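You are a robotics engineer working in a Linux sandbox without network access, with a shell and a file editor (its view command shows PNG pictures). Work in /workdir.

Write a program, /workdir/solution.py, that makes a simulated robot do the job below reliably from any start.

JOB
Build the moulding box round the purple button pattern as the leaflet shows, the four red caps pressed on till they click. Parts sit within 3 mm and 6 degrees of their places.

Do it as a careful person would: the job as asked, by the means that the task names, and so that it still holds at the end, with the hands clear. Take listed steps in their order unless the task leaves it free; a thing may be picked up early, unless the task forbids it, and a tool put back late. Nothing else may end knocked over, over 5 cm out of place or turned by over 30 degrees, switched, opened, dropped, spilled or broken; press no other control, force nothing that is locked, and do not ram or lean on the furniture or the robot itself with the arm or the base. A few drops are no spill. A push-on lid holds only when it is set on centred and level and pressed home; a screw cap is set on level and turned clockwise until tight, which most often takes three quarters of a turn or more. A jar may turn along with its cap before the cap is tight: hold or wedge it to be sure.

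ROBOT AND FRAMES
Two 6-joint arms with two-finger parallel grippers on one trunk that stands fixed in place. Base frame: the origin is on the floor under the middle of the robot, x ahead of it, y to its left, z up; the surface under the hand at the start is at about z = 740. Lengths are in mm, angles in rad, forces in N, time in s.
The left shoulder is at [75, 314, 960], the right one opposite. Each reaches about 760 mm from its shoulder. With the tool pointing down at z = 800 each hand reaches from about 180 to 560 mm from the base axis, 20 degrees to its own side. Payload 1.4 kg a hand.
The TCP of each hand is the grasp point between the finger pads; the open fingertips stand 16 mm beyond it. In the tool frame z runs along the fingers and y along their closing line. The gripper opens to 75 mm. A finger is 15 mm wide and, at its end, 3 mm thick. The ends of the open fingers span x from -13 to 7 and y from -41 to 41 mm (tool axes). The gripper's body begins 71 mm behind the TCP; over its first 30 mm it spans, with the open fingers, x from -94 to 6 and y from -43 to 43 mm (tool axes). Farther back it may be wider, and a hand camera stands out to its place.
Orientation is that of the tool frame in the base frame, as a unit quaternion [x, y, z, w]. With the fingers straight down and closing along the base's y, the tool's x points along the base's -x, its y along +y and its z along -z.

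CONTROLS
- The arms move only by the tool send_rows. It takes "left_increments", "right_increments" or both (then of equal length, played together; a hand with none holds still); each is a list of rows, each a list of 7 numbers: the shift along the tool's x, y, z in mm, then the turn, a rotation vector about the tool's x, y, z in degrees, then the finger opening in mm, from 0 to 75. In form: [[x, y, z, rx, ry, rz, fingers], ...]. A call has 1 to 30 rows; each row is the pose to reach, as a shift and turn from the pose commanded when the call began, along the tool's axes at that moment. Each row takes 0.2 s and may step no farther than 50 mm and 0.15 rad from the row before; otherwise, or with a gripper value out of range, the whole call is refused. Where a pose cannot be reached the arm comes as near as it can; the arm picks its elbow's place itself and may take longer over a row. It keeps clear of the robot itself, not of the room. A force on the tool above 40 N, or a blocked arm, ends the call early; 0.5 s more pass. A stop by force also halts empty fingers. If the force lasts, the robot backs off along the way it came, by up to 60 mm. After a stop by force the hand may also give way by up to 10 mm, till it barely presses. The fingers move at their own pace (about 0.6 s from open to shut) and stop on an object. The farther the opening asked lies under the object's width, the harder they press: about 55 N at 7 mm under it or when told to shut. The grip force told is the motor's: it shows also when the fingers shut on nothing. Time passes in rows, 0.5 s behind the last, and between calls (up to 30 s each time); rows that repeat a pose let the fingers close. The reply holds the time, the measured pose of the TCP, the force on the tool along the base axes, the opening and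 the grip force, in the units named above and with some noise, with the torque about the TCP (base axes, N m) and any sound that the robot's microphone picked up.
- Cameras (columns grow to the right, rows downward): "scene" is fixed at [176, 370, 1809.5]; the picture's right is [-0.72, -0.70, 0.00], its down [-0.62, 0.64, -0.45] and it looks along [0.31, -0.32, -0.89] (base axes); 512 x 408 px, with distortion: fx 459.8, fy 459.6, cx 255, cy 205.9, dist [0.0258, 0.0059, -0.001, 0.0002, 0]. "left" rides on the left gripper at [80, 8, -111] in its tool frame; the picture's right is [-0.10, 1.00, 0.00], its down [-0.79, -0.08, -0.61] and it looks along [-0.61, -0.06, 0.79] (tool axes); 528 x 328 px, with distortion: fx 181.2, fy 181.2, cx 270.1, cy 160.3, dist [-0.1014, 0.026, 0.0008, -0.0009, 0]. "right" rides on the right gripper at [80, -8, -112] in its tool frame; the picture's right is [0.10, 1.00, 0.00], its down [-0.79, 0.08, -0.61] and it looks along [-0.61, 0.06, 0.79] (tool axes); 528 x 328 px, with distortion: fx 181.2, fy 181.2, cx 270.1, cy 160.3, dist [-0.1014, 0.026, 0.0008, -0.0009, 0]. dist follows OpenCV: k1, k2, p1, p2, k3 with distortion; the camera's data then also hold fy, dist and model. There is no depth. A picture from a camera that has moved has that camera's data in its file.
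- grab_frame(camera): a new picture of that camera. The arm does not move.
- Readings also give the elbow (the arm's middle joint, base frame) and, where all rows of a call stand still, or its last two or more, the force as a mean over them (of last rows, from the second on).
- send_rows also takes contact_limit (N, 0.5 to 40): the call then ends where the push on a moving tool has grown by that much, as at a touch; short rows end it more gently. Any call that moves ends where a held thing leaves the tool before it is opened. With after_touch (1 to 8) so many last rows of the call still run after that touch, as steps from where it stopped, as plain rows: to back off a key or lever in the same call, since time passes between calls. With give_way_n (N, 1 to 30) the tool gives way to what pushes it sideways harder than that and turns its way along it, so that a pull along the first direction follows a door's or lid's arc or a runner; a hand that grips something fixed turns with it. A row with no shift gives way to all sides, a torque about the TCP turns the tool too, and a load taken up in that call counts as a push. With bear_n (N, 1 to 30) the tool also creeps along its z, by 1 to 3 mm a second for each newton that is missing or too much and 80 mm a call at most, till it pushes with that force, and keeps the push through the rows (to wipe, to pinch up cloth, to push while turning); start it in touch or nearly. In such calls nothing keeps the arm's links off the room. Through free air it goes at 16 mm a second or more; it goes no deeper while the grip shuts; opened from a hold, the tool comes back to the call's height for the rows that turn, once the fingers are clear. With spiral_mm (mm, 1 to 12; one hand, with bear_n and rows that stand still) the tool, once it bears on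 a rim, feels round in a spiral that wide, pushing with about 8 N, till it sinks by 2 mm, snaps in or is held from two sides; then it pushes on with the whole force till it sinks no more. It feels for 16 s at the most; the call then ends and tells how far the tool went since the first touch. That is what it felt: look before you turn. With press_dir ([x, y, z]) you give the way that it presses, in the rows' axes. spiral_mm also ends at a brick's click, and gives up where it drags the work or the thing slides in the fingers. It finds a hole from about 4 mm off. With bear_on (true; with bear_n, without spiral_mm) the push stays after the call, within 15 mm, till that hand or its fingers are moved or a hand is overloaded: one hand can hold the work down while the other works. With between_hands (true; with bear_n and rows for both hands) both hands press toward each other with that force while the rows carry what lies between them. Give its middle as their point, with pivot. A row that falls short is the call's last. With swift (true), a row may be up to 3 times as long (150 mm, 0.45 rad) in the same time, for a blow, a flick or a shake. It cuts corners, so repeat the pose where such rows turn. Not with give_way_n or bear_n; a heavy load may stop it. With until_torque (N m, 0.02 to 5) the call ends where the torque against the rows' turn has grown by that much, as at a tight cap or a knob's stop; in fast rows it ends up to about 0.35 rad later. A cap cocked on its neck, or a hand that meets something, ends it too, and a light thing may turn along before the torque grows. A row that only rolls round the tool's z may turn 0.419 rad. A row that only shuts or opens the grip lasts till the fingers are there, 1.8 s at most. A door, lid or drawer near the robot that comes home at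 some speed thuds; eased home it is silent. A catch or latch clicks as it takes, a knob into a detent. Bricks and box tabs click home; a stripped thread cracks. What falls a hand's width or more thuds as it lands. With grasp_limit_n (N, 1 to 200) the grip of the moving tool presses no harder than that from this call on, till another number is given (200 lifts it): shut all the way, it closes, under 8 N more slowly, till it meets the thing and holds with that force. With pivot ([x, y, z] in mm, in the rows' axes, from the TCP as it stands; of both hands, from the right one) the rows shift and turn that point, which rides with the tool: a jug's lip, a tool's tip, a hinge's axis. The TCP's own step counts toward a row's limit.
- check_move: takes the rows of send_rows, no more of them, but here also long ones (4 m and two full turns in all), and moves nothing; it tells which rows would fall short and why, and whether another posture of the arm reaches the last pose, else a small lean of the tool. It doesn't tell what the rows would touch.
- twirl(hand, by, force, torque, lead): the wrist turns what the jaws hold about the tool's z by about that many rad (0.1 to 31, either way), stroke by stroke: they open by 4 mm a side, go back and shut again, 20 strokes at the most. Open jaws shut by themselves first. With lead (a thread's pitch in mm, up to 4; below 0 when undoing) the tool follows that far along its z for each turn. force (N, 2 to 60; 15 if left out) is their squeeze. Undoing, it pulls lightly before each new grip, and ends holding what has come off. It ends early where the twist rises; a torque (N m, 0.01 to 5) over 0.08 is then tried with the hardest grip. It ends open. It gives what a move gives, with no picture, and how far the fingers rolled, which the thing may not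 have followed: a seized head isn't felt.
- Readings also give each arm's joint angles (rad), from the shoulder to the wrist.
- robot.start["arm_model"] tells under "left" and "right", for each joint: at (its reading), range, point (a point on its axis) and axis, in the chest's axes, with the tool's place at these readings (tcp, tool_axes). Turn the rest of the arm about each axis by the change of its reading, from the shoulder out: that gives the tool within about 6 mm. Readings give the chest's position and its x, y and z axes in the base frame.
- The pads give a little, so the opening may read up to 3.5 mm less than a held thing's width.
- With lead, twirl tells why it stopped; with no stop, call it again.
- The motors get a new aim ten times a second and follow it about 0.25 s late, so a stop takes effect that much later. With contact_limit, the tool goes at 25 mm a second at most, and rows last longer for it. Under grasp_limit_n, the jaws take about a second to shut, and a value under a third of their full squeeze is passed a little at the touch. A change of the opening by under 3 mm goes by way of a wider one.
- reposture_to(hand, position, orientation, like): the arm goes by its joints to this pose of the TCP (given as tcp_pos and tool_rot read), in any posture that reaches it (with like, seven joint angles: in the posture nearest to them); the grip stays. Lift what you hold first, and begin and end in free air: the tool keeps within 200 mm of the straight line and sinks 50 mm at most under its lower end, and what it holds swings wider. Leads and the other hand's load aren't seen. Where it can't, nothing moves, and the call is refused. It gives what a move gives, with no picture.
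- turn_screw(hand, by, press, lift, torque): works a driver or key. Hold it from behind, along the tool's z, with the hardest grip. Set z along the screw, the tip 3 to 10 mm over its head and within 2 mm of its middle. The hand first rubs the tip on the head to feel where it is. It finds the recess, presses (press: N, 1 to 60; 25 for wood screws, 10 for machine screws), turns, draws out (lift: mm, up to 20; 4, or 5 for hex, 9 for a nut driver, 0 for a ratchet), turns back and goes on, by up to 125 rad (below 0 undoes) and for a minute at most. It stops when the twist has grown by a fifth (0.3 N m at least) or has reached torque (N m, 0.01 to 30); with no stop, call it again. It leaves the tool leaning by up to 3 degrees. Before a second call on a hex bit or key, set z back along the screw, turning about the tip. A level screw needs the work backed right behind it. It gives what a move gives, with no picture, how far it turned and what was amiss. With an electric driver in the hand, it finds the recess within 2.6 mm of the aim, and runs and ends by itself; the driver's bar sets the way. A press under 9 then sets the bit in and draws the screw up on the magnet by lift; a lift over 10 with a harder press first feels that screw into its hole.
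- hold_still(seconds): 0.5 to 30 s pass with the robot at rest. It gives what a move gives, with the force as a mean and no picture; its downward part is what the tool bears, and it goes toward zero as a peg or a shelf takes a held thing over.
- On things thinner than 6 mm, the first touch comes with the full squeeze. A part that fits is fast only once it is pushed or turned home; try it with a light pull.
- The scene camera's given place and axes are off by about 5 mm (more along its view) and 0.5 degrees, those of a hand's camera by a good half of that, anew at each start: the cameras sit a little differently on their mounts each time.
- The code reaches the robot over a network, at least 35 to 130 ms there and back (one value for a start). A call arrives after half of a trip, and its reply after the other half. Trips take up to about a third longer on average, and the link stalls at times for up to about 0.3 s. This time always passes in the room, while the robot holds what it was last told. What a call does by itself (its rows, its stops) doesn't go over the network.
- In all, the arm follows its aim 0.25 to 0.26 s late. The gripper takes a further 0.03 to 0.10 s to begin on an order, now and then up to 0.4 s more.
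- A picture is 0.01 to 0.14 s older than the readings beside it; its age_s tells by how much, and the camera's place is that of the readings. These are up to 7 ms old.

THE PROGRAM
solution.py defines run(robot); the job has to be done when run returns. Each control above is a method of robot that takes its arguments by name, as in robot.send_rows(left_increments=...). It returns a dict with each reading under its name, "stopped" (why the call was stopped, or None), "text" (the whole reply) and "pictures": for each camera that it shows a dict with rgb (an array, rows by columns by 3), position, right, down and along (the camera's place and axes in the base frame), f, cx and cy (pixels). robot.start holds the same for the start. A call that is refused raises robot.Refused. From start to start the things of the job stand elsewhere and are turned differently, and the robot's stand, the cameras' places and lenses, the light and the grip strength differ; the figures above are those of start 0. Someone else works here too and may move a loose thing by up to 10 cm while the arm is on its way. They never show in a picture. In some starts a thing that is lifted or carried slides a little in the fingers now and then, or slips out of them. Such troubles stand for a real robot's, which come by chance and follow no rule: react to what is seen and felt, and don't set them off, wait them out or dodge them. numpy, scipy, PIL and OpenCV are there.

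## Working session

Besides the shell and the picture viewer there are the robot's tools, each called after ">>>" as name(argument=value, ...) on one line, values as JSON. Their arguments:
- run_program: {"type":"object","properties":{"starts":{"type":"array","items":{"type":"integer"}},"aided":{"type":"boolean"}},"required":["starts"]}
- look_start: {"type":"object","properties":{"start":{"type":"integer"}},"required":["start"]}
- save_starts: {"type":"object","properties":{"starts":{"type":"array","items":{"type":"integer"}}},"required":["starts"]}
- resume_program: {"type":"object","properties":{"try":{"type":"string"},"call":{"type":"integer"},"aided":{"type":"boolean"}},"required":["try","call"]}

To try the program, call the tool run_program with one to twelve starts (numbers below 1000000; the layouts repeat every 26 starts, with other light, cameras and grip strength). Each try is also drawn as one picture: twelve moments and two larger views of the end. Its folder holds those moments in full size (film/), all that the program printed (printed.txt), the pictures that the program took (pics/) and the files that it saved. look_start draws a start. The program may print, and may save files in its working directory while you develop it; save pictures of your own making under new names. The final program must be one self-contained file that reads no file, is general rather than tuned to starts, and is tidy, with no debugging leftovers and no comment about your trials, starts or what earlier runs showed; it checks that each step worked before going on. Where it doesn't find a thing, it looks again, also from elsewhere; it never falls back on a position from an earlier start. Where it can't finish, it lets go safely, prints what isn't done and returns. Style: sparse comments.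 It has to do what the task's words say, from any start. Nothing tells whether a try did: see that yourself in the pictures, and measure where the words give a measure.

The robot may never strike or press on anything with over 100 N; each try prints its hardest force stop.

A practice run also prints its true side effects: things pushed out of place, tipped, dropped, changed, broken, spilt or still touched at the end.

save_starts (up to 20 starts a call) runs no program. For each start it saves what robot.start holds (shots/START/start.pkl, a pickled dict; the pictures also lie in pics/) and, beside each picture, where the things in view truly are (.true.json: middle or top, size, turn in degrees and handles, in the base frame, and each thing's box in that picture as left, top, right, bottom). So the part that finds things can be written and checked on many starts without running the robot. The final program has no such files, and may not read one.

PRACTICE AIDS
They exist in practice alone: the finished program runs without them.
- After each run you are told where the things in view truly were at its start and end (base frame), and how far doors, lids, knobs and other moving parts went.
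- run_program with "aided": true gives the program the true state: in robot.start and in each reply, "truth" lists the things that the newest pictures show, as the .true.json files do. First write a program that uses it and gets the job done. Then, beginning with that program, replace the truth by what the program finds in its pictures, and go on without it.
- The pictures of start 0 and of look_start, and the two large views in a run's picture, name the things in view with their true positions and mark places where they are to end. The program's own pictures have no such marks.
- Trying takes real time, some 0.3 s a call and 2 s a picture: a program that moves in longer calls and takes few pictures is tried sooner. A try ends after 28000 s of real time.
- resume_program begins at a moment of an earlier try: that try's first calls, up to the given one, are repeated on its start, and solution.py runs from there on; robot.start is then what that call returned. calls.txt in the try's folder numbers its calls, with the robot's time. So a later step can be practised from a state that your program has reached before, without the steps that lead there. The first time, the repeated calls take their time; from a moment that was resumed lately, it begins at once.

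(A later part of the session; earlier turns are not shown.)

```bash
cd /workdir; cat src/4_vision.py src/5_bench.py
```

```text
# ---------------------------------------------------------------- pictures

CHROMA_TESTS = {
    "red": lambda warm, tint: (tint > 0.5) & (warm > 1.1),
    "green": lambda warm, tint: (tint < -0.45) & (warm < 0.75),
    "yellow": lambda warm, tint: (warm - 3 * tint > 1.6) & (warm > 0.75) & (tint < 0.05),
    "blue": lambda warm, tint: (warm < -0.12) & (tint < 0.25) & (tint > -0.4),
    "purple": lambda warm, tint: (tint > 0.3) & (warm < 0.5),
    "grey": lambda warm, tint: (np.abs(warm - 0.06) < 0.25) & (np.abs(tint) < 0.2),
    "board": lambda warm, tint: (np.abs(warm - 0.7) < 0.3) & (np.abs(tint) < 0.2),
}
WIDE, NARROW = (12, 10, 8, 6, 5), (5, 4, 3, 2.5, 2)
RNG = np.random.default_rng(0)


def features(rgb):
    """Log brightness and two chroma channels."""
    rgb = np.asarray(rgb, np.float32)
    r, g, b = rgb[..., 0], rgb[..., 1], rgb[..., 2]
    total = r + g + b + 36
    return np.stack([np.log(total), 6 * (r - g) / total, 6 * (b - (r + g) / 2) / total], -1)


def sample(image, uv):
    grid = np.asarray(uv, np.float32).reshape(len(uv), -1, 2)
    values = cv2.remap(image, grid, None, cv2.INTER_LINEAR, borderMode=cv2.BORDER_REPLICATE)
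    return values.reshape(uv.shape[:-1] + image.shape[2:])


class Picture:
    """One camera frame. Its pose has x to the right, y down and z along the view."""

    def __init__(self, data, balance=(1, 1, 1)):
        self.raw = np.asarray(data["rgb"], np.float32)
        self.rebalance(balance)
        self.size = np.array(self.raw.shape[1::-1])
        self.focal = np.array([data["f"], data.get("fy", data["f"])], float)
        self.centre = np.array([data["cx"], data["cy"]], float)
        self.dist = np.array(data.get("dist", np.zeros(5)), float)
        axes = Rotation.from_matrix(np.array([data["right"], data["down"], data["along"]]).T).as_matrix()
        self.read = frame(data["position"], axes)
        self.pose, self.robot = self.read.copy(), []

    def rebalance(self, balance):
        self.rgb = self.raw * np.float32(balance)
        self.features = features(self.rgb)
        chroma = cv2.GaussianBlur(self.features, (0, 0), 0.6)[..., 1:]
        self.warm, self.tint = chroma @ np.float32([0.53, -0.85]), chroma @ np.float32([0.85, 0.53])

    def coloured(self, colour):
        """1 where the picture has that colour, else 0."""
        return np.float32(CHROMA_TESTS[colour](self.warm, self.tint))

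    def grid(self, step):
        u, v = (np.arange(0, n, step) + (step - 1) / 2 for n in self.size)
        return np.stack(np.meshgrid(u, v), -1)

    def stuff(self, bodies, step=4):
        """What the model shows at each pixel; -1 for nothing."""
        uv = self.grid(step)
        _, body, stuff, _ = cast(self.pose[:3, 3], self.rays(uv.reshape(-1, 2)), bodies)
        coarse = np.where(body < 0, -1, stuff).reshape(uv.shape[:2])
        return coarse.repeat(step, 0).repeat(step, 1)[:self.size[1], :self.size[0]]

    def bend(self, xy):
        k1, k2, p1, p2, k3 = self.dist
        x, y = xy[..., 0], xy[..., 1]
        r2 = x * x + y * y
        radial = 1 + r2 * (k1 + r2 * (k2 + r2 * k3))
        return np.stack([x * radial + 2 * p1 * x * y + p2 * (r2 + 2 * x * x),
                         y * radial + 2 * p2 * x * y + p1 * (r2 + 2 * y * y)], -1)

    def pixels(self, points):
        local = apply(inverse(self.pose), points)
        xy = np.clip(local[..., :2] / np.maximum(local[..., 2:], 1.0), -3, 3)
        return np.where(local[..., 2:] > 15, self.bend(xy) * self.focal + self.centre, -1e4)

    def slopes(self, points):
        """Change of each point's pixel with its position."""
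        return np.stack([self.pixels(points + 0.05 * a) - self.pixels(points - 0.05 * a) for a in np.eye(3)], -1) * 10

    def rays(self, uv):
        goal = np.clip((np.asarray(uv, float) - self.centre) / self.focal, -1.8, 1.8)
        xy = goal.copy()
        for _ in range(9):
            xy += (goal - self.bend(xy)) * 0.9
        return unit(np.concatenate([xy, np.ones_like(xy[..., :1])], -1)) @ self.pose[:3, :3].T

    def inside(self, uv, margin=3):
        return ((uv > margin) & (uv < self.size - 1 - margin)).all(-1)

    def on_level(self, uv, z):
        rays, eye = self.rays(uv), self.pose[:3, 3]
        return eye + rays * ((z - eye[2]) / np.minimum(rays[..., 2], -1e-3))[..., None]


def cast(eye, rays, bodies):
    """Distance, body, stuff and normal of each ray's first hit; body -1 where there is none."""
    n = len(rays)
    depth, body, stuff, normal = np.full(n, np.inf), np.full(n, -1), np.zeros(n, int), np.tile(Z, (n, 1))
    for i, b in enumerate(bodies):
        R = b.pose[:3, :3]
        d, which, facing = b.shape.cast((eye - b.pose[:3, 3]) @ R, rays @ R)
        hit = d < depth
        depth[hit], body[hit], stuff[hit], normal[hit] = d[hit], i, b.shape.stuffs[which[hit]], facing[hit] @ R.T
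    return depth, body, stuff, normal


class Edges:
    """Points on the model's visible edges, with the colour step that the picture should show there."""

    def __init__(self, picture, bodies, spacing=3.0):
        eye = picture.pose[:3, 3]
        ends, body, solid, pitch = [], [], [], []
        for i, b in enumerate(bodies):
            if b.marked:
                lines, owner = b.shape.outline(apply(inverse(b.pose), eye))
                ends.append(apply(b.pose, lines))
                body.append(np.full(len(lines), i))
                solid.append(owner)
                pitch.append(np.clip(b.shape.radii[owner] / 50, 0.6, 2.5) * spacing)
        ends, body, solid, pitch = (np.concatenate(a) for a in (ends, body, solid, pitch))
        line, share = self.spread(picture, ends, pitch)
        points = ends[line, 0] + (ends[line, 1] - ends[line, 0]) * share[:, None]
        uv = picture.pixels(points)
        keep = picture.inside(uv)
        keep[keep] = cast(eye, unit(points[keep] - eye), bodies)[0] > np.linalg.norm(points[keep] - eye, axis=1) - 0.6
        line, self.points, self.uv = line[keep], points[keep], uv[keep]
        self.body, self.solid = body[line], solid[line]
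        self.slopes = picture.slopes(self.points)
        self.tangent = unit(np.einsum("nij,nj->ni", self.slopes, ends[line, 1] - ends[line, 0]))
        self.normal = self.tangent[:, ::-1] * [1, -1]
        self.describe(picture, bodies)

    @staticmethod
    def spread(picture, ends, pitch):
        """Shares along the lines that lie about evenly spaced in the picture."""
        cuts = np.ceil(np.linalg.norm(ends[:, 1] - ends[:, 0], axis=1) / 25).astype(int)
        line = np.repeat(np.arange(len(ends)), cuts)
        start = (np.arange(len(line)) - np.repeat(np.cumsum(cuts) - cuts, cuts)) / cuts[line]
        a, b = (picture.pixels(ends[line, 0] + (ends[line, 1] - ends[line, 0]) * s[:, None])
                for s in (start, start + 1 / cuts[line]))
        shown = picture.inside(a, -60) & picture.inside(b, -60)
        length = np.where(shown, np.linalg.norm(b - a, axis=1) / pitch[line], 0)
        total = np.cumsum(length)
        marks = np.arange(0.5, total[-1], 1.0) if len(total) else np.zeros(0)
        piece = np.searchsorted(total, marks)
        return line[piece], start[piece] + (1 - (total[piece] - marks) / length[piece]) / cuts[line[piece]]

    def describe(self, picture, bodies):
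        probes = self.uv[:, None] + self.normal[:, None] * np.array([-0.5, 0.5, -1.8, 1.8])[:, None]
        _, body, stuff, normal = cast(picture.pose[:3, 3], picture.rays(probes.reshape(-1, 2)), bodies)
        shade = np.where(stuff == STUFF.index("paper"), 1, 0.58 + 0.42 * np.clip(normal[:, 2], -0.4, 1))
        look = features(PALETTE[stuff] * shade[:, None]).reshape(-1, 4, 3)
        body, stuff = body.reshape(-1, 4), stuff.reshape(-1, 4)
        self.step = look[:, 1] - look[:, 0]
        self.contrast = np.linalg.norm(self.step, axis=1)
        plain = np.linalg.norm(look[:, 2:] - look[:, :2], axis=2).max(1) < 0.5 * self.contrast
        on_hand = (stuff[:, :2] == STUFF.index("finger")).all(1)
        self.select(plain & (self.contrast > 0.25) & (body[:, :2] >= 0).all(1) & ~on_hand)

    def select(self, keep):
        for name, value in list(vars(self).items()):
            setattr(self, name, value[keep])

    def motion(self, about):
        """Change of each pixel as the point is nudged about a centre: n x 2 x 6."""
        arm = self.points - about
        return np.concatenate([self.slopes, np.cross(arm[:, None], self.slopes)], -1)

    def find(self, picture, reach):
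        """Offsets along the normals to the picture's edges, and whether there is one."""
        s = np.arange(-reach - 2.5, reach + 2.6, 0.5)
        line = self.uv[:, None] + self.normal[:, None] * s[:, None]
        rgb = sum(sample(picture.rgb, line + t * self.tangent[:, None]) for t in (-0.7, 0, 0.7)) / 3
        look = features(rgb)
        rise = (look[:, 4:] - look[:, :-4]) @ (self.step / self.contrast[:, None] ** 2)[:, :, None]
        rise = rise[:, 3:-3, 0]
        score = np.minimum(rise, 0.6 + 0.1 * rise) * np.exp(-0.5 * (s[5:-5] / (1.2 * reach)) ** 2)
        rows, k = np.arange(len(rgb)), score.argmax(1)
        found = rise[rows, k] > 0.22
        window = rgb[rows[:, None], k[:, None] + np.arange(11)]
        change = window[:, 8:10].mean(1) - window[:, 1:3].mean(1)
        change -= 0.5 * change.mean(1, keepdims=True)
        slope = np.einsum("nkc,nc->nk", window[:, 2:] - window[:, :-2], unit(change))
        slope = np.maximum(slope - 0.35 * slope[:, 2:7].max(1, keepdims=True), 0) + 1e-9
        bloom = 0.2 * np.tanh(2 * (look[rows, k + 8, 0] - look[rows, k + 2, 0]))
        return s[k + 5] + slope @ np.arange(-2, 2.1, 0.5) / slope.sum(1) + bloom, found


def search(picture, edges, about, spread, blurs, hidden, tries=400):
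    """The nudge of the edges, within the given covariance, that lays them best on the picture."""
    some = RNG.permutation(len(edges.uv))[:320]
    arm, normal = (edges.points[some] - about).astype(np.float32), edges.normal[some].astype(np.float32)
    step = (edges.step[some] / edges.contrast[some, None] ** 2).astype(np.float32)
    root, view = np.linalg.cholesky(spread + 1e-12 * np.eye(6)), picture.pose[:3, :3]
    draws = RNG.normal(size=(3 * tries, 6))
    draws[0] = 0
    for blur in blurs:
        image = cv2.GaussianBlur(picture.features, (0, 0), blur * 0.7)
        image[hidden] = np.nan
        nudges = draws @ root.T
        R = (view.T @ Rotation.from_rotvec(nudges[:, 3:]).as_matrix()).astype(np.float32)
        t = ((about + nudges[:, :3] - picture.pose[:3, 3]) @ view).astype(np.float32)
        local = arm @ R.transpose(0, 2, 1) + t[:, None]
        uv = picture.bend(local[..., :2] / np.maximum(local[..., 2:], 10)) * np.float32(picture.focal)
        uv += np.float32(picture.centre)
        rise = ((sample(image, uv + normal * blur) - sample(image, uv - normal * blur)) * step).sum(-1)
        rise = np.where(picture.inside(uv, 1) & np.isfinite(rise), np.clip(rise, -0.2, 0.7), 0.12)
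        score = rise.mean(1) - 0.002 * (draws ** 2).sum(1)
        elite = draws[np.argsort(-score)[:tries // 20]]
        jitter = np.cov(elite.T) * 0.5 + 0.002 * np.eye(6)
        parents = elite[(RNG.random(tries) ** 2 * len(elite)).astype(int)]
        draws = np.vstack([elite[:5], parents + RNG.multivariate_normal(np.zeros(6), jitter, tries)])
    return root @ elite[0]


def robust_step(design, offsets, found, information, pull, scale, noise=0.8):
    """Robust least squares with a prior that pulls the step toward pull."""
    step = np.zeros(design.shape[1])
    for width in (2 * scale, 1.4 * scale, scale, scale):
        weight = found / (1 + ((offsets - design @ step) / width) ** 2) ** 2 / noise ** 2
        total = design.T @ (design * weight[:, None]) + information
        step = np.linalg.solve(total, design.T @ (weight * offsets) + information @ pull)
    return step, total, offsets - design @ step


class Fit:
    """The motion that lays bodies' edges on pictures. Each view is (picture, moving bodies, still bodies)."""

    def __init__(self, views, about, spread, reaches=(3, 2), searches=()):
        self.about, self.nudge, self.spread = about, np.zeros(6), spread
        self.quality, self.count = 0.0, 0
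        for k, blurs in enumerate(searches):
            picture = views[-1][0]
            edges = self.edges(*views[-1], 4)
            if len(edges.uv) >= 12:
                hidden = cv2.dilate(np.uint8(picture.stuff(picture.robot) >= 0), np.ones((7, 7))) > 0
                self.advance(search(picture, edges, about + self.nudge[:3], spread / 8 ** k, blurs, hidden))
        for reach in reaches:
            rows = [self.rows(view, reach) for view in views]
            design, offsets, found = (np.concatenate(column) for column in zip(*rows))
            if len(offsets) < 8:
                return
            step, total, rest = robust_step(design, offsets, found, np.linalg.inv(spread), -self.nudge, 0.4 * reach)
            self.advance(step)
            self.spread, self.count = np.linalg.inv(total), len(offsets)
            self.quality = float(np.mean(found & (np.abs(rest) < 1)))

    @property
    def motion(self):
        return pivoted(self.about, self.nudge)

    def advance(self, step):
        self.nudge = np.r_[self.nudge[:3] + step[:3], rotvec(rotation(step[3:]) @ rotation(self.nudge[3:]))]

    def edges(self, picture, moving, still, spacing):
        return Edges(picture, [body.moved(self.motion) for body in moving] + still, spacing)

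    def rows(self, view, reach):
        edges = self.edges(*view, 3 if len(view[1]) > 1 else 2)
        if not len(edges.uv):
            return np.zeros((0, 6)), np.zeros(0), np.zeros(0, bool)
        design = np.einsum("ni,nij->nj", edges.normal, edges.motion(self.about + self.nudge[:3]))
        return design, *edges.find(view[0], reach)


class Patch:
    """The piece of a picture round a place, as evidence for or against a part's silhouette there."""

    CELLS = 72

    def __init__(self, picture, kind, place, others):
        self.picture, self.kind = picture, kind
        eye, middle = picture.pose[:3, 3], picture.pixels(place)
        half = min(np.linalg.norm(picture.slopes(place), 2) * (1.3 * kind.radius + 14), 260)
        self.corner, self.step = middle - half, 2 * half / self.CELLS
        uv = self.corner + self.step * np.stack(np.meshgrid(*[np.arange(self.CELLS)] * 2), -1)
        rays = picture.rays(uv.reshape(-1, 2))
        depth, body, stuff, _ = cast(eye, rays, others + picture.robot)
        height = eye[2] + rays[:, 2] * np.minimum(depth, 1e4)
        hidden = (depth < norm(place - eye)) & (height > max(place[2] - kind.middle[2] + 2, 2))
        stuff = np.where(body < 0, -1, stuff).reshape(uv.shape[:2])
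        vote = 2 * sample(picture.coloured(kind.colour), uv) - 1
        alike = [kind.colour, "paper"] + (["post", "steel", "plate", "finger", "table"] if kind.colour == "grey" else [])
        doubtful = cv2.dilate(np.uint8(np.isin(stuff, [STUFF.index(s) for s in alike])), np.ones((3, 3))) > 0
        vote[doubtful] = np.minimum(vote[doubtful], 0)
        table = stuff == STUFF.index("table")
        if kind.colour == "grey" and table.any():
            light = sample(picture.features, uv)[..., 0]
            vote[table] += np.clip((np.median(light[table]) - light[table] - 0.08) * 4, -0.3, 0.3)
        vote[(hidden.reshape(vote.shape) & (vote < 0)) | ~picture.inside(uv, 0)] = 0
        self.vote = np.float32(vote)

    def silhouettes(self, poses):
        outlines = [np.int32(16 * np.clip((self.picture.pixels(placed(poses, s.corners)) - self.corner) / self.step,
                                          -500, 500)) for s in self.kind.shape.solids if s.marked]
        for hulls in zip(*outlines):
            canvas = np.zeros(self.vote.shape, np.uint8)
            for hull in hulls:
                cv2.fillConvexPoly(canvas, cv2.convexHull(hull), 1, cv2.LINE_8, 4)
            yield canvas

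    def scores(self, poses):
        return np.array([np.vdot(self.vote, canvas) for canvas in self.silhouettes(poses)])

    def tally(self, pose):
        """Shares of the silhouette that speak for the part and against it."""
        votes = self.vote[next(self.silhouettes(pose[None])) > 0]
        return np.array([np.maximum(votes, 0).sum(), np.maximum(-votes, 0).sum()]) / max(len(votes), 1)


# ---------------------------------------------------------------- the bench

class Part:
    def __init__(self, kind, pose=None):
        self.kind, self.pose, self.seat, self.views = kind, pose, None, []

    @property
    def middle(self):
        return apply(self.pose, self.kind.middle)

    def body(self, marked=False):
        return Body(self.kind.shape, self.pose, marked)


def varied(kind, pose, nudges):
    """The pose nudged about the part's middle in several ways."""
    motions = np.tile(np.eye(4), (len(nudges), 1, 1))
    middle = apply(pose, kind.middle)
    motions[:, :3, :3] = Rotation.from_rotvec(nudges[:, 3:]).as_matrix()
    motions[:, :3, 3] = middle + nudges[:, :3] - motions[:, :3, :3] @ middle
    return motions @ pose


def dropped(kind, poses, ground):
    poses = poses.copy()
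    poses[..., 2, 3] += ground.lift(placed(poses, kind.points))
    return poses


def settled(kind, pose, ground):
    """The pose in which the part comes to rest if it may tip but not slide."""
    a = np.arange(16) * math.pi / 8
    tips = np.vstack([np.zeros(6), np.c_[np.zeros((16, 3)), np.cos(a), np.sin(a), 0 * a]])
    for degrees in (5, 2, 0.7):
        for _ in range(9):
            options = dropped(kind, varied(kind, pose, tips * math.radians(degrees)), ground)
            best = np.argmin(options[:, 2, :3] @ kind.middle + options[:, 2, 3] + 0.01 * tips.any(1))
            pose = options[best]
            if best == 0:
                break
    return pose


def find_base(picture):
    """A rough frame of the base in the robot's, from the colours of the plate, the racked walls and the board."""
    light, board = picture.features[..., 0], picture.coloured("board")
    blue = np.clip((np.median(picture.warm) - picture.warm - 0.25) * 3, 0, 1)
    white = np.clip((light - cv2.GaussianBlur(light, (0, 0), 25)) * 4, -1, 1)
    around = [(x, y, 0) for x in range(-180, 120, 30) for y in range(-350, 351, 50) if abs(x) > 100 or abs(y) > 110]
    clues = [(blue, 3.0, [(x, RACK_Y + y, 38) for x in sum(RACKS.values(), ()) for y in range(-40, 41, 16)]),
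             (white, 1.0, [(x, y, PLATE) for x in range(-75, 76, 25) for y in range(-90, 91, 30)]),
             (-white, 0.7, [(x, y, 55) for x, y in POSTS]), (board, 1.0, around)]
    places = np.array(list(itertools.product(range(360, 760, 10), range(-300, 301, 10), [BENCH_LEVEL])))
    images = [cv2.GaussianBlur(image, (0, 0), 2) for image, _, _ in clues]
    options = []
    for degrees in range(-24, 25, 6):
        score = np.full(len(places), -abs(degrees) / 200)
        for image, (_, weight, points) in zip(images, clues):
            uv = picture.pixels(places[:, None] + np.array(points) @ turn(Z, degrees).T)
            score += weight * (sample(image, uv) * picture.inside(uv)).mean(1)
        options.append((score.max(), degrees, score.argmax()))
    _, degrees, best = max(options)
    return frame(places[best], turn(Z, degrees))


class Bench:
    """What is known of the things on the bench."""

    def __init__(self):
        counts = {"pattern": 1, "cone": 2, "cap": 4, "bridge": 1, "pin": 1}
        self.parts = [Part(KINDS[name]) for name, count in counts.items() for _ in range(count)]
        self.parts += [Part(KINDS[name], frame((x, RACK_Y, 0), turn(Z, 90))) for name in RACKS for x in RACKS[name]]
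        self.fixture = Ground([Body(BOARD), Body(BASE)])

    def standing(self, *skip):
        return [part for part in self.parts if part.pose is not None and part not in skip]

    def bodies(self, *skip):
        return [Body(BOARD), Body(BASE)] + [part.body() for part in self.standing(*skip)]

    def ground(self, *skip):
        return Ground([part.body() for part in self.standing(*skip)], self.fixture)

    def register(self, picture, spread, base_only=False):
        """Fit the picture's camera to the board and the base."""
        bodies = self.bodies()
        bodies[0].marked, bodies[1].marked = not base_only, True
        doubt = 180 * math.sqrt(spread[3:, 3:].trace() + spread[:3, :3].trace() / max(picture.pose[2, 3], 150) ** 2)
        doubt *= picture.focal[0] / 180
        searches = (WIDE, NARROW) if doubt > 6 else (NARROW,) if doubt > 2.5 else ()
        return Fit([(picture, bodies, picture.robot)], picture.pose[:3, 3], spread, (4, 3, 2)[not searches:], searches)

    def white_balance(self, picture, before):
        """Gains that give the board its known colour, if enough of it shows."""
        uv = picture.grid(16).reshape(-1, 2)
        _, body, stuff, _ = cast(picture.pose[:3, 3], picture.rays(uv), self.bodies() + picture.robot)
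        seen = sample(picture.raw, uv)[(body >= 0) & (stuff == STUFF.index("board"))]
        seen = seen[(seen.max(1) < 250) & (seen.min(1) > 25)]
        if len(seen) < 25:
            return before
        gains = np.array(COLOURS["board"]) / np.median(seen / seen.sum(1, keepdims=True), axis=0)
        return gains / gains.mean()

    def patches(self, part, place, pictures):
        others = self.bodies(part)
        return [Patch(p, part.kind, place, others) for p in pictures if p.inside(p.pixels(place), -10)]

    def shows(self, picture, part):
        """Shares of the part's silhouette in which the picture has its colour, and has not."""
        return sum((patch.tally(part.pose) for patch in self.patches(part, part.middle, [picture])), np.zeros(2))

    def blobs(self, picture, kind):
        """Pixels in the middle of spots of a part's colour that nothing known accounts for."""
        bodies = self.bodies() + picture.robot
        mask = np.uint8(picture.coloured(kind.colour))
        if kind.colour == "grey":
            stuff, light = picture.stuff(bodies), picture.features[..., 0]
            dark = np.uint8(light < cv2.medianBlur(np.uint8(light * 36), 51) / 36 - 0.12)
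            board, table = (cv2.erode(np.uint8(stuff == STUFF.index(s)), np.ones((7, 7))) for s in ("board", "table"))
            mask = cv2.morphologyEx(mask & (board | table & dark), cv2.MORPH_OPEN, np.ones((3, 3)))
        _, labels, stats, _ = cv2.connectedComponentsWithStats(mask)
        for label in 1 + np.argsort(-stats[1:, 4])[:40]:
            uv = RNG.permutation(np.argwhere(labels == label))[:50, ::-1].astype(float)
            eye, rays = picture.pose[:3, 3], picture.rays(uv)
            depth, body, stuff, _ = cast(eye, rays, bodies)
            new = (body >= 0) & ~np.isin(stuff, [STUFF.index(s) for s in (kind.colour, "paper", "finger")])
            if new.mean() > 0.3:
                behind = np.median(eye + rays[new] * depth[new, None], axis=0)
                area = stats[label, 4] * new.mean() / np.linalg.norm(picture.slopes(behind), 2) ** 2
                if area > 0.2 * kind.radius ** 2 and behind[0] < 300 and abs(behind[1]) < 600:
                    yield uv[new].mean(0), min(max(behind[2], 0), PLATE)

    def guess(self, part, picture, uv, level, pictures):
        """The resting pose near a spot that best matches the silhouettes in all pictures."""
        kind, ground = part.kind, self.ground(part)
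        options = []
        for rest in kind.rests:
            height = -((kind.points - kind.middle) @ rest[2]).min()
            place = picture.on_level(uv, level + height)
            patches = self.patches(part, place, pictures)
            spins = [0] if kind.round and abs(rest[2, 2]) > 0.9 else range(0, 360 if kind.round else 180, 15)
            poses = np.array([frame(place, turn(Z, a) @ rest) @ frame(-kind.middle) for a in spins])
            for rounds in range(7):
                poses = dropped(kind, poses, ground)
                poses = poses[np.argsort(-sum(patch.scores(poses) for patch in patches))[:3]]
                if rounds in (2, 4):
                    poses = np.array([settled(kind, pose, ground) for pose in poses])
                sigma = np.array([1, 1, 0, 0, 0, 0.7 / kind.radius]) * kind.radius / 3 * 0.6 ** rounds
                poses = np.vstack([varied(kind, pose, np.vstack([np.zeros(6), RNG.normal(size=(14, 6)) * sigma]))
                                   for pose in poses])
            pose = settled(kind, poses[0], ground)
            tallies = np.array([patch.tally(pose) for patch in patches])
            score = sum(patch.scores(pose[None])[0] for patch in patches) * (1.08 if rest[2, 2] > 0.9 else 1)
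            if tallies[:, 0].max() > 0.2 and tallies[:, 0].sum() > 2.5 * tallies[:, 1].sum():
                options.append((score, len(options), pose))
        return max(options)[2] if options else None

    def discover(self, pictures):
        """Look in these pictures for the parts whose places aren't known."""
        for picture, kind in itertools.product(pictures, KINDS.values()):
            missing = [part for part in self.parts if part.kind is kind and part.pose is None]
            for uv, level in self.blobs(picture, kind) if missing else ():
                pose = self.guess(missing[0], picture, uv, level, pictures)
                if pose is not None:
                    part = missing.pop(0)
                    part.pose, part.views = pose, []
                    if not missing:
                        break

    def measure(self, part, pictures, spread, searches=()):
        """Fit the part's edges; its pose is taken over if they agree."""
        views = [(p, [part.body(True)], self.bodies(part) + p.robot) for p in pictures]
        fit = Fit(views, part.middle, spread, (4, 3, 2), searches)
        if fit.quality > 0.5:
            part.pose = fit.motion @ part.pose
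        return fit
```

```bash
cd /workdir; cat src/6_arm.py src/7_cell.py
```

```text
# ---------------------------------------------------------------- the arms

FLEX = np.array([0, 1.1, 1.1, 7, 7, 7]) / 1000
GIVE = 1 / np.array([80, 80, 80, 10, 10, 10]) + FLEX
LINK = Shape([box((-50, 50), (-55, 55), (-45, 300), "finger", marked=False)])
WRIST = Shape([box((-110, 10), (-50, 50), (-290, -170), "finger", marked=False)] + HAND_CAMERA)


class Calibration:
    """Kalman filter for where an arm's camera truly is at given joint readings."""

    def __init__(self, kin, stand, lens):
        self.kin, self.stand, self.lens = kin, stand, lens
        self.offset, self.sag, self.local = np.zeros(6), FLEX.copy(), np.zeros(6)
        self.play = np.array([-3, -2, -0.5, -1, -2, -1]) / 1000
        self.drift = spread_of(0.5, 0.1).diagonal()
        joints = np.r_[[10, 15, 20, 45, 25, 40], FLEX * 300, [0.8] * 6] / 1000
        self.spread = np.diag(np.r_[spread_of(10, 0.8).diagonal(), spread_of(3, 0.3).diagonal(), joints ** 2, self.drift])
        self.seen_at = np.zeros(6)

    @property
    def usual(self):
        """The joints' errors under a usual load."""
        return self.offset + self.sag * [0, 7.5, 4.2, 0.4, 0, 0]

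    def memory(self, q):
        return math.exp(-norm(q - self.seen_at) ** 2 / 0.3 ** 2)

    def angles(self, q, way):
        return q + self.offset + self.sag * self.kin.loads(q) + self.play * way

    def camera(self, q, way):
        return nudged(self.stand @ self.kin.pose(self.angles(q, way)) @ self.lens, self.local * self.memory(q))

    def expect(self, q, way):
        """The camera's pose with its covariance, as the prior for a new picture."""
        keep = self.memory(q)
        self.local, self.seen_at = self.local * keep, q
        self.spread[-6:] *= keep
        self.spread[:, -6:] *= keep
        self.spread[-6:, -6:] += np.diag(self.drift) * (1.04 - keep ** 2)
        pose = self.camera(q, way)
        T, points, axes = self.kin.chain(self.angles(q, way))
        T, points, axes = self.stand @ T, apply(self.stand, points), axes @ self.stand[:3, :3].T
        J = np.vstack([np.cross(axes, pose[:3, 3] - points).T, axes.T])
        rigid = [np.block([[np.eye(3), skew(at - pose[:3, 3])], [np.zeros((3, 3)), np.eye(3)]])
                 for at in (points[0], T[:3, 3])]
        self.design = np.hstack([rigid[0], rigid[1] @ twice(T[:3, :3]), J, J * self.kin.loads(q), J * way, np.eye(6)])
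        return pose, self.design @ self.spread @ self.design.T

    def update(self, nudge, spread):
        prior = self.design @ self.spread @ self.design.T
        gain = np.linalg.solve(prior, self.design @ self.spread).T
        self.spread -= gain @ (prior - spread) @ gain.T
        stand, lens, offset, sag, play, local = (gain @ nudge).reshape(6, 6)
        self.stand = pivoted(apply(self.stand, self.kin.base), stand) @ self.stand
        self.lens = pivoted(np.zeros(3), lens) @ self.lens
        self.offset, self.sag = self.offset + offset, self.sag + sag
        self.play, self.local = self.play + play, self.local + local


class Trouble(Exception):
    pass


class Dropped(Exception):
    pass


class Arm:
    """One arm, moved joint by joint with its friction allowed for. Poses are true ones, in the base's frame."""

    def __init__(self, robot, side):
        self.robot, self.side, self.reply = robot, side, robot.start
        self.kin = Kinematics(robot.start["arm_model"][side], robot.start["chest position"])
        self.q = self.kin.joints_of(robot.start, side)
        self.command, self.synced, self.way = self.q.copy(), False, np.zeros(6)
        self.lags = np.array([[-7, -34, -17, -21, -17, -15], [7, 26, 11, 21, 17, 15]]) / 1000
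        self.kicks = np.array([[-10, -38, -20, -36, -27, -21], [10, 32, 15, 36, 27, 21]]) / 1000
        self.width = 75.0
        self.read_mount = inverse(self.kin.pose(self.q)) @ Picture(robot.start["pictures"][side]).read
        self.mount, self.mount_spread = self.read_mount.copy(), spread_of(3, 0.3)
        self.calibration = Calibration(self.kin, np.eye(4), self.read_mount.copy())
        self.balance = np.ones(3)
        self.held, self.in_hand, self.held_width = None, None, 0.0

    @property
    def opening(self):
        return self.reply[self.side + "_width"]

    def tool(self, q=None):
        return self.calibration.camera(self.q if q is None else q, self.way) @ inverse(self.mount)

    def rough_joints(self, poses, least_bend=0.0):
        c = self.calibration
        return self.kin.solve(inverse(c.stand) @ poses @ self.mount @ inverse(c.lens), least_bend) - c.usual

    def joints(self, pose):
        """The readings at which the tool has this pose, or comes nearest to it."""
        q, c = self.rough_joints(pose, 0.2), self.calibration
        for _ in range(2):
            error = gap(self.tool(q), c.stand @ self.kin.pose(q + c.usual) @ c.lens @ inverse(self.mount))
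            q = self.rough_joints(nudged(pose, -error), 0.2)
        return np.clip(q, self.kin.low + 0.05, self.kin.high - 0.05)

    def bodies(self, links=False):
        """The hand as its own camera sees it, or the whole arm."""
        tool = self.tool()
        bodies = [Body(hand_shape(round(2 * self.opening)), tool)]
        if self.held:
            bodies.append(Body(self.held.kind.shape, tool @ self.in_hand))
        if links:
            joints = apply(self.calibration.stand, self.kin.chain(self.q)[1])
            bodies += [Body(LINK, frame(a, swing(Z, b - a))) for a, b in zip(joints[1:3], joints[2:4])]
            bodies.append(Body(WRIST, tool))
        return bodies

    def points(self, width=None):
        points = hand_points(round(max(self.opening, self.width) if width is None else width))[0]
        return np.vstack([points, apply(self.in_hand, self.held.kind.points)]) if self.held else points

    def lag(self, way):
        return self.lags.mean(0) + way * (self.lags[1] - self.lags[0]) / 2

    def take(self, reply):
        before, self.reply, self.q = self.q, reply, self.kin.joints_of(reply, self.side)
        self.way = np.clip(self.way + (self.q - before) / 0.003, -1, 1)

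    def repose(self, q):
        """Go to a posture by its absolute pose, which also makes the commanded pose known."""
        T = self.kin.pose(q)
        try:
            self.take(self.robot.reposture_to(hand=self.side, position=T[:3, 3].tolist(), like=np.insert(q, 2, 0).tolist(),
                                              orientation=Rotation.from_matrix(T[:3, :3]).as_quat().tolist()))
        except self.robot.Refused:
            return
        self.command, self.synced = (self.q.copy(), False) if self.reply["stopped"] else (q, True)

    def send(self, commands, width=None, gently=False):
        """Play joint commands as rows. False if the robot cut them short."""
        self.width = self.width if width is None else float(np.clip(width, 0, 75))
        rows, done = [], True
        for a, b in zip([self.command, *commands], commands):
            step = gap(self.kin.pose(b), self.kin.pose(a))
            count = max(math.ceil(max(norm(step[:3]) / 44, norm(step[3:]) / 0.13)), 1)
            rows += list(np.linspace(a, b, count + 1)[1:])
        while rows and done:
            start, batch, rows = inverse(self.kin.pose(self.command)), rows[:30], rows[30:]
            steps = [start @ self.kin.pose(q) for q in batch]
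            increments = [[*T[:3, 3].tolist(), *np.degrees(rotvec(T[:3, :3])).tolist(), self.width] for T in steps]
            self.take(self.robot.send_rows(**{self.side + "_increments": increments}, **({"give_way_n": 30} if gently else {})))
            done = not self.reply["stopped"] and "out of reach" not in self.reply["text"]
            self.command, self.synced = (batch[-1], self.synced) if done else (self.q.copy(), False)
        if self.held and not done:
            self.send([self.command])
        if self.held and self.opening < max(self.held_width - 6, 1.2):
            raise Dropped
        return done

    def follow(self, path, width=None, gently=False, rest=False):
        """Move along joint angles, each command leading by the friction of the way that its joint goes."""
        at, way, run, commands = self.q.copy(), np.zeros(6), np.zeros(6), []
        for q in path:
            step = q - at
            moving = (np.abs(step) > 0.003) | (step * way > 0)
            run = np.where(step * way > 0, run, 0) + np.abs(step) * moving
            at, way = np.where(moving, q, at), np.where(moving, np.sign(step), way)
            commands.append(at + self.lag(way))
        done = self.send(commands + commands[-1:] + [at + self.lag(0)] * rest, width, gently)
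        self.way = np.where(way != 0, way, self.way)
        if done and not rest:
            self.learn(way * (run > 0.015), 0.25)
        return done

    def rest(self, width=None):
        """Take the drive out of the joints, so that nothing springs when the fingers open or shut."""
        self.send([self.q + self.lag(0)], gently=True)
        if width is not None:
            self.send([self.command], width)

    def kick(self, change):
        """Move joints by a few milliradians with short pulses past their friction."""
        q, wanted = self.q, np.abs(change) > 0.0008
        row, gain = (change > 0).astype(int), np.array([0.9, 0.8, 0.8, 0.55, 0.45, 0.5])
        pulse = np.where(wanted, q + self.kicks[row, range(6)] + change / gain, q + self.lag(0))
        lead = [np.r_[pulse[:3], (q + self.lag(0))[3:]]] * int(wanted[:3].any())
        self.send(lead + [pulse, q + change + self.lag(0)], gently=True)
        short = np.clip((change - (self.q - q)) / gain, -0.006, 0.006)
        self.kicks[row, range(6)] += 0.4 * short * (wanted & (np.abs(change) < 0.012))
        note('kick', change * 1000, (self.q - q) * 1000)  #dbg

    def slopes(self, point):
        """How a point on the tool shifts, and the tool turns, with each joint."""
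        stand = self.calibration.stand
        _, points, axes = self.kin.chain(self.calibration.angles(self.q, self.way))
        axes = axes @ stand[:3, :3].T
        return np.vstack([np.cross(axes, apply(self.tool(), point) - apply(stand, points)).T, axes.T])

    def errors(self, goal, point, tolerance, above=None):
        """How far the tool is from a pose in shares of the tolerance, and how each joint changes that.

        With above, the tool is to wait that much higher, where the shoulder alone can bring it to the pose.
        """
        J, error = self.slopes(point), gap(goal @ frame(point), self.tool() @ frame(point))
        scale = np.diag(1 / tolerance)
        if above is not None:
            arc = J[:, 1] / J[2, 1]
            error, scale = error + arc * above, scale @ (np.eye(6) - np.outer(arc - np.eye(6)[2], np.eye(6)[2]))
        return scale @ error, scale @ J

    def settle(self, goal, point, tolerance, above=None, tries=8):
        """Bring the tool within the tolerance of a pose, with the wrist alone where that will do."""
        for _ in range(tries):
            error, J = self.errors(goal, point, tolerance, above)
            note('settle', error * tolerance * [1, 1, 1, 57, 57, 57])  #dbg
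            if np.abs(error).max() < 1:
                return True
            for joints in ([3, 4, 5], [2, 3, 4, 5], [1, 3, 4, 5], [0, 3, 4, 5], [1, 2, 3, 4, 5], range(6)):
                change, some = np.zeros(6), J[:, joints]
                change[joints] = np.linalg.solve(some.T @ some + np.eye(len(joints)) / 0.06 ** 2, some.T @ error)
                if np.abs(error - J @ change).max() < 0.7:
                    break
            if np.abs(change).max() > 0.022:
                self.follow([self.q + change * share for share in (0.6, 1)], gently=True, rest=True)
            else:
                self.kick(change)
        return False

    def learn(self, way, gain):
        for j in np.flatnonzero(way):
            row = int(way[j] > 0)
            self.lags[row, j] += gain * np.clip(self.command[j] - self.q[j] - self.lags[row, j], -0.012, 0.012)

    def column(self, pose, rise):
        """Joint angles from a pose straight up, in growing steps."""
        count = math.ceil(math.sqrt(rise / 1.6))
        return [self.joints(shifted(pose, rise * (k / count) ** 1.6 * Z)) for k in range(1, count + 1)]

    def travel(self, goal, ground, width=None):
        """Go straight up, across at a height that clears everything, and straight down."""
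        ends, points = (self.tool(), goal), self.points()
        if width is not None:
            points = np.vstack([points, self.points(width)])
        floors = [apply(T, points)[:, 2].min() for T in ends]
        sweep = np.linalg.norm(apply(ends[0], points) - apply(ends[1], points), axis=1).max()
        options = []
        for level in np.arange(min(floors), max(*floors, 220) + 13, 12):
            rises = [max(level - floor, 0) for floor in floors]
            a, b = (self.joints(shifted(T, rise * Z)) for T, rise in zip(ends, rises))
            across = np.linspace(a, b, 2 + int(sweep / 20))
            room = ground.clearance(placed(np.array([self.tool(q) for q in across]), points)).min()
            options.append((-room + level / 100, rises, a, b))
            if room >= min(4 + sweep / 4, 22):
                options = options[-1:]
                break
        _, rises, a, b = min(options, key=lambda option: option[0])
        count = math.ceil(max(sweep / 32, np.abs(b - a).max() / 0.08, 1))
        across = [a + (b - a) * (1 - math.cos(math.pi * k / count)) / 2 for k in range(1, count + 1)]
        down = self.column(goal, rises[1])[::-1][1:] + [self.joints(goal)]
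        up = self.column(ends[0], rises[0])
        if not self.synced and min(floors[0] + rises[0], 150) > 130:
            self.follow(up or [self.q])
            self.repose(a)
            up = []
        return self.follow(up + across + down, width)

    def shoot(self):
        picture = Picture(self.robot.grab_frame(camera=self.side)["pictures"][self.side], self.balance)
        self.q = self.kin.refine(self.q, picture.read @ inverse(self.read_mount))
        return picture

    def fit_fingers(self, picture, bodies):
        """Refine where the camera sits on the hand from the fingers' outline."""
        tool = self.tool()
        R, doubtful = twice(tool[:3, :3]), self.mount_spread[0, 0] > 1
        fingers, picture.robot = Body(picture.robot[0].shape, tool, True), []
        fit = Fit([(picture, [fingers], bodies)], tool[:3, 3], R @ self.mount_spread @ R.T, (4, 3, 2),
                  (NARROW,) * int(doubtful))
        if fit.quality > 0.6 and fit.count > 40:
            self.mount, self.mount_spread = inverse(fit.motion @ tool) @ picture.pose, R.T @ fit.spread @ R
        picture.robot = self.bodies()


# ---------------------------------------------------------------- looking round

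class Cell:
    """The robot at its bench."""

    SURVEY = {"left": [(-20, 40), (30, 245), (-150, 130), (-120, 310)],
              "right": [(-20, -40), (70, -290), (-150, -120), (-130, -330)]}

    def __init__(self, robot):
        self.robot, self.bench = robot, Bench()
        self.arms = [Arm(robot, side) for side in SIDES]
        self.scene_pose, self.scene_balance = None, np.ones(3)

    def other(self, arm):
        return self.arms[arm is self.arms[0]]

    def home(self, arm):
        """A posture beside the bench, out of the other arm's and the scene camera's way."""
        sign = 1 if arm.side == "left" else -1
        return arm.kin.solve(frame((215, sign * 520, 975), tool_down(sign * 35)))

    def park(self, arm):
        if norm(arm.q - self.home(arm)) > 0.15:
            arm.travel(arm.tool(self.home(arm)), self.bench.ground())

    def move(self, arm, pose, width=None):
        self.park(self.other(arm))
        return arm.travel(pose, self.bench.ground(), width)

    def overview(self):
        """A picture from the scene camera, fitted to the bench."""
        picture = Picture(self.robot.grab_frame(camera="scene")["pictures"]["scene"], self.scene_balance)
        if self.scene_pose is not None:
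            picture.pose = self.scene_pose
            picture.robot = [body for arm in self.arms for body in arm.bodies(True)]
        return picture

    def orient(self):
        """Find the base in the scene camera's picture, else in the hands'."""
        for arm in self.arms:
            arm.follow(np.linspace(arm.q, self.home(arm), 10)[1:])
            arm.repose(self.home(arm))
        scene = self.overview()
        for picture in itertools.chain([scene], map(self.glance, self.arms)):
            picture.pose = inverse(find_base(picture)) @ picture.read
            swivel = np.r_[np.cross(Z, picture.pose[:3, 3]), Z] * 0.05
            spread = spread_of((10, 10, 6), 0.5 if picture is scene else 4) + np.outer(swivel, swivel)
            fit = self.bench.register(picture, spread)
            if fit.quality > 0.45:
                picture.pose = inverse(fit.motion) @ picture.pose
                break
        else:
            raise Trouble("the base was not found")
        stand = picture.pose @ inverse(picture.read)
        for arm in self.arms:
            arm.calibration.stand = stand.copy()
        self.scene_pose = scene.pose = stand @ scene.read
        self.scene_balance = self.bench.white_balance(scene, self.scene_balance)

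    def glance(self, arm):
        """A hand camera's picture of the bench from high up, before anything is known."""
        sign = 1 if arm.side == "left" else -1
        arm.follow(np.linspace(arm.q, arm.kin.solve(frame((400, sign * 190, 1030), tool_down(-sign * 15, 30))), 16)[1:])
        return arm.shoot()

    def look(self, arm, base_only=False):
        """A picture from the hand, fitted to the bench; it also improves the arm's calibration."""
        picture = arm.shoot()
        picture.pose, spread = arm.calibration.expect(arm.q, arm.way)
        picture.robot = arm.bodies()
        fit = self.bench.register(picture, spread, base_only)
        picture.fitted = fit.quality > 0.55 and fit.count > 30
        if picture.fitted:
            arm.calibration.update(gap(inverse(fit.motion) @ picture.pose, picture.pose), fit.spread)
            picture.pose, picture.robot = arm.calibration.camera(arm.q, arm.way), arm.bodies()
            arm.balance = self.bench.white_balance(picture, arm.balance)
            picture.rebalance(arm.balance)
        note('look', arm.side, 'q', fit.quality, fit.count, fit.nudge * [1, 1, 1, 57, 57, 57]); keep(picture, arm, self.bench)  #dbg
        return picture

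    def vantage(self, arm, target, distance, *skip):
        """A pose from which the hand's camera sees the target past the fingers."""
        ground, shoulder = self.bench.ground(), apply(arm.calibration.stand, arm.kin.base)
        choices = np.array(list(itertools.product(range(-60, 61, 20), range(-10, 51, 10), (1, 1.25, 1.6))))
        sight = unit([-0.33, 0, 0.94])
        poses = np.array([frame(target, tool_down(heading(target - shoulder) + off, lean))
                          @ frame(-arm.mount[:3, 3] - sight * distance * far) for off, lean, far in choices])
        slack = arm.kin.slack(arm.rough_joints(poses))
        points = placed(poses, arm.points())
        room = ground.clearance(points).min(1)
        cost = np.abs(choices - [0, 10, 1]) @ [0.01, 0.02, 2] + np.maximum(0.3 - slack, 0) * 10 + (24 - room) / 4
        cost += 100 * ((slack < 0.12) | (room < 12) | (apply(inverse(arm.calibration.stand), points)[..., 0].min(1) < 120))
        eyes = (poses @ arm.mount)[:, :3, 3]
        line = target + (eyes - target)[:, None] * np.linspace(0.05, 0.6, 40)[:, None]
        cost += 5 * (self.bench.ground(*skip).clearance(line).min(1) < 2)
        return poses[cost.argmin()] if cost.min() < 100 else None

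    def survey(self):
        """Calibrate both arms and find the loose parts."""
        pictures = []
        for arm in self.arms:
            for target, width in zip(self.SURVEY[arm.side], (75, 40, 8, 24)):
                pose = self.vantage(arm, np.array([*target, 10.0]), 300)
                if pose is not None:
                    self.move(arm, pose, width)
                    picture = self.look(arm)
                    if picture.fitted:
                        arm.fit_fingers(picture, self.bench.bodies())
                        pictures.append(picture)
        self.park(self.arms[1])
        self.bench.discover(pictures + [self.overview()])
        return pictures
```

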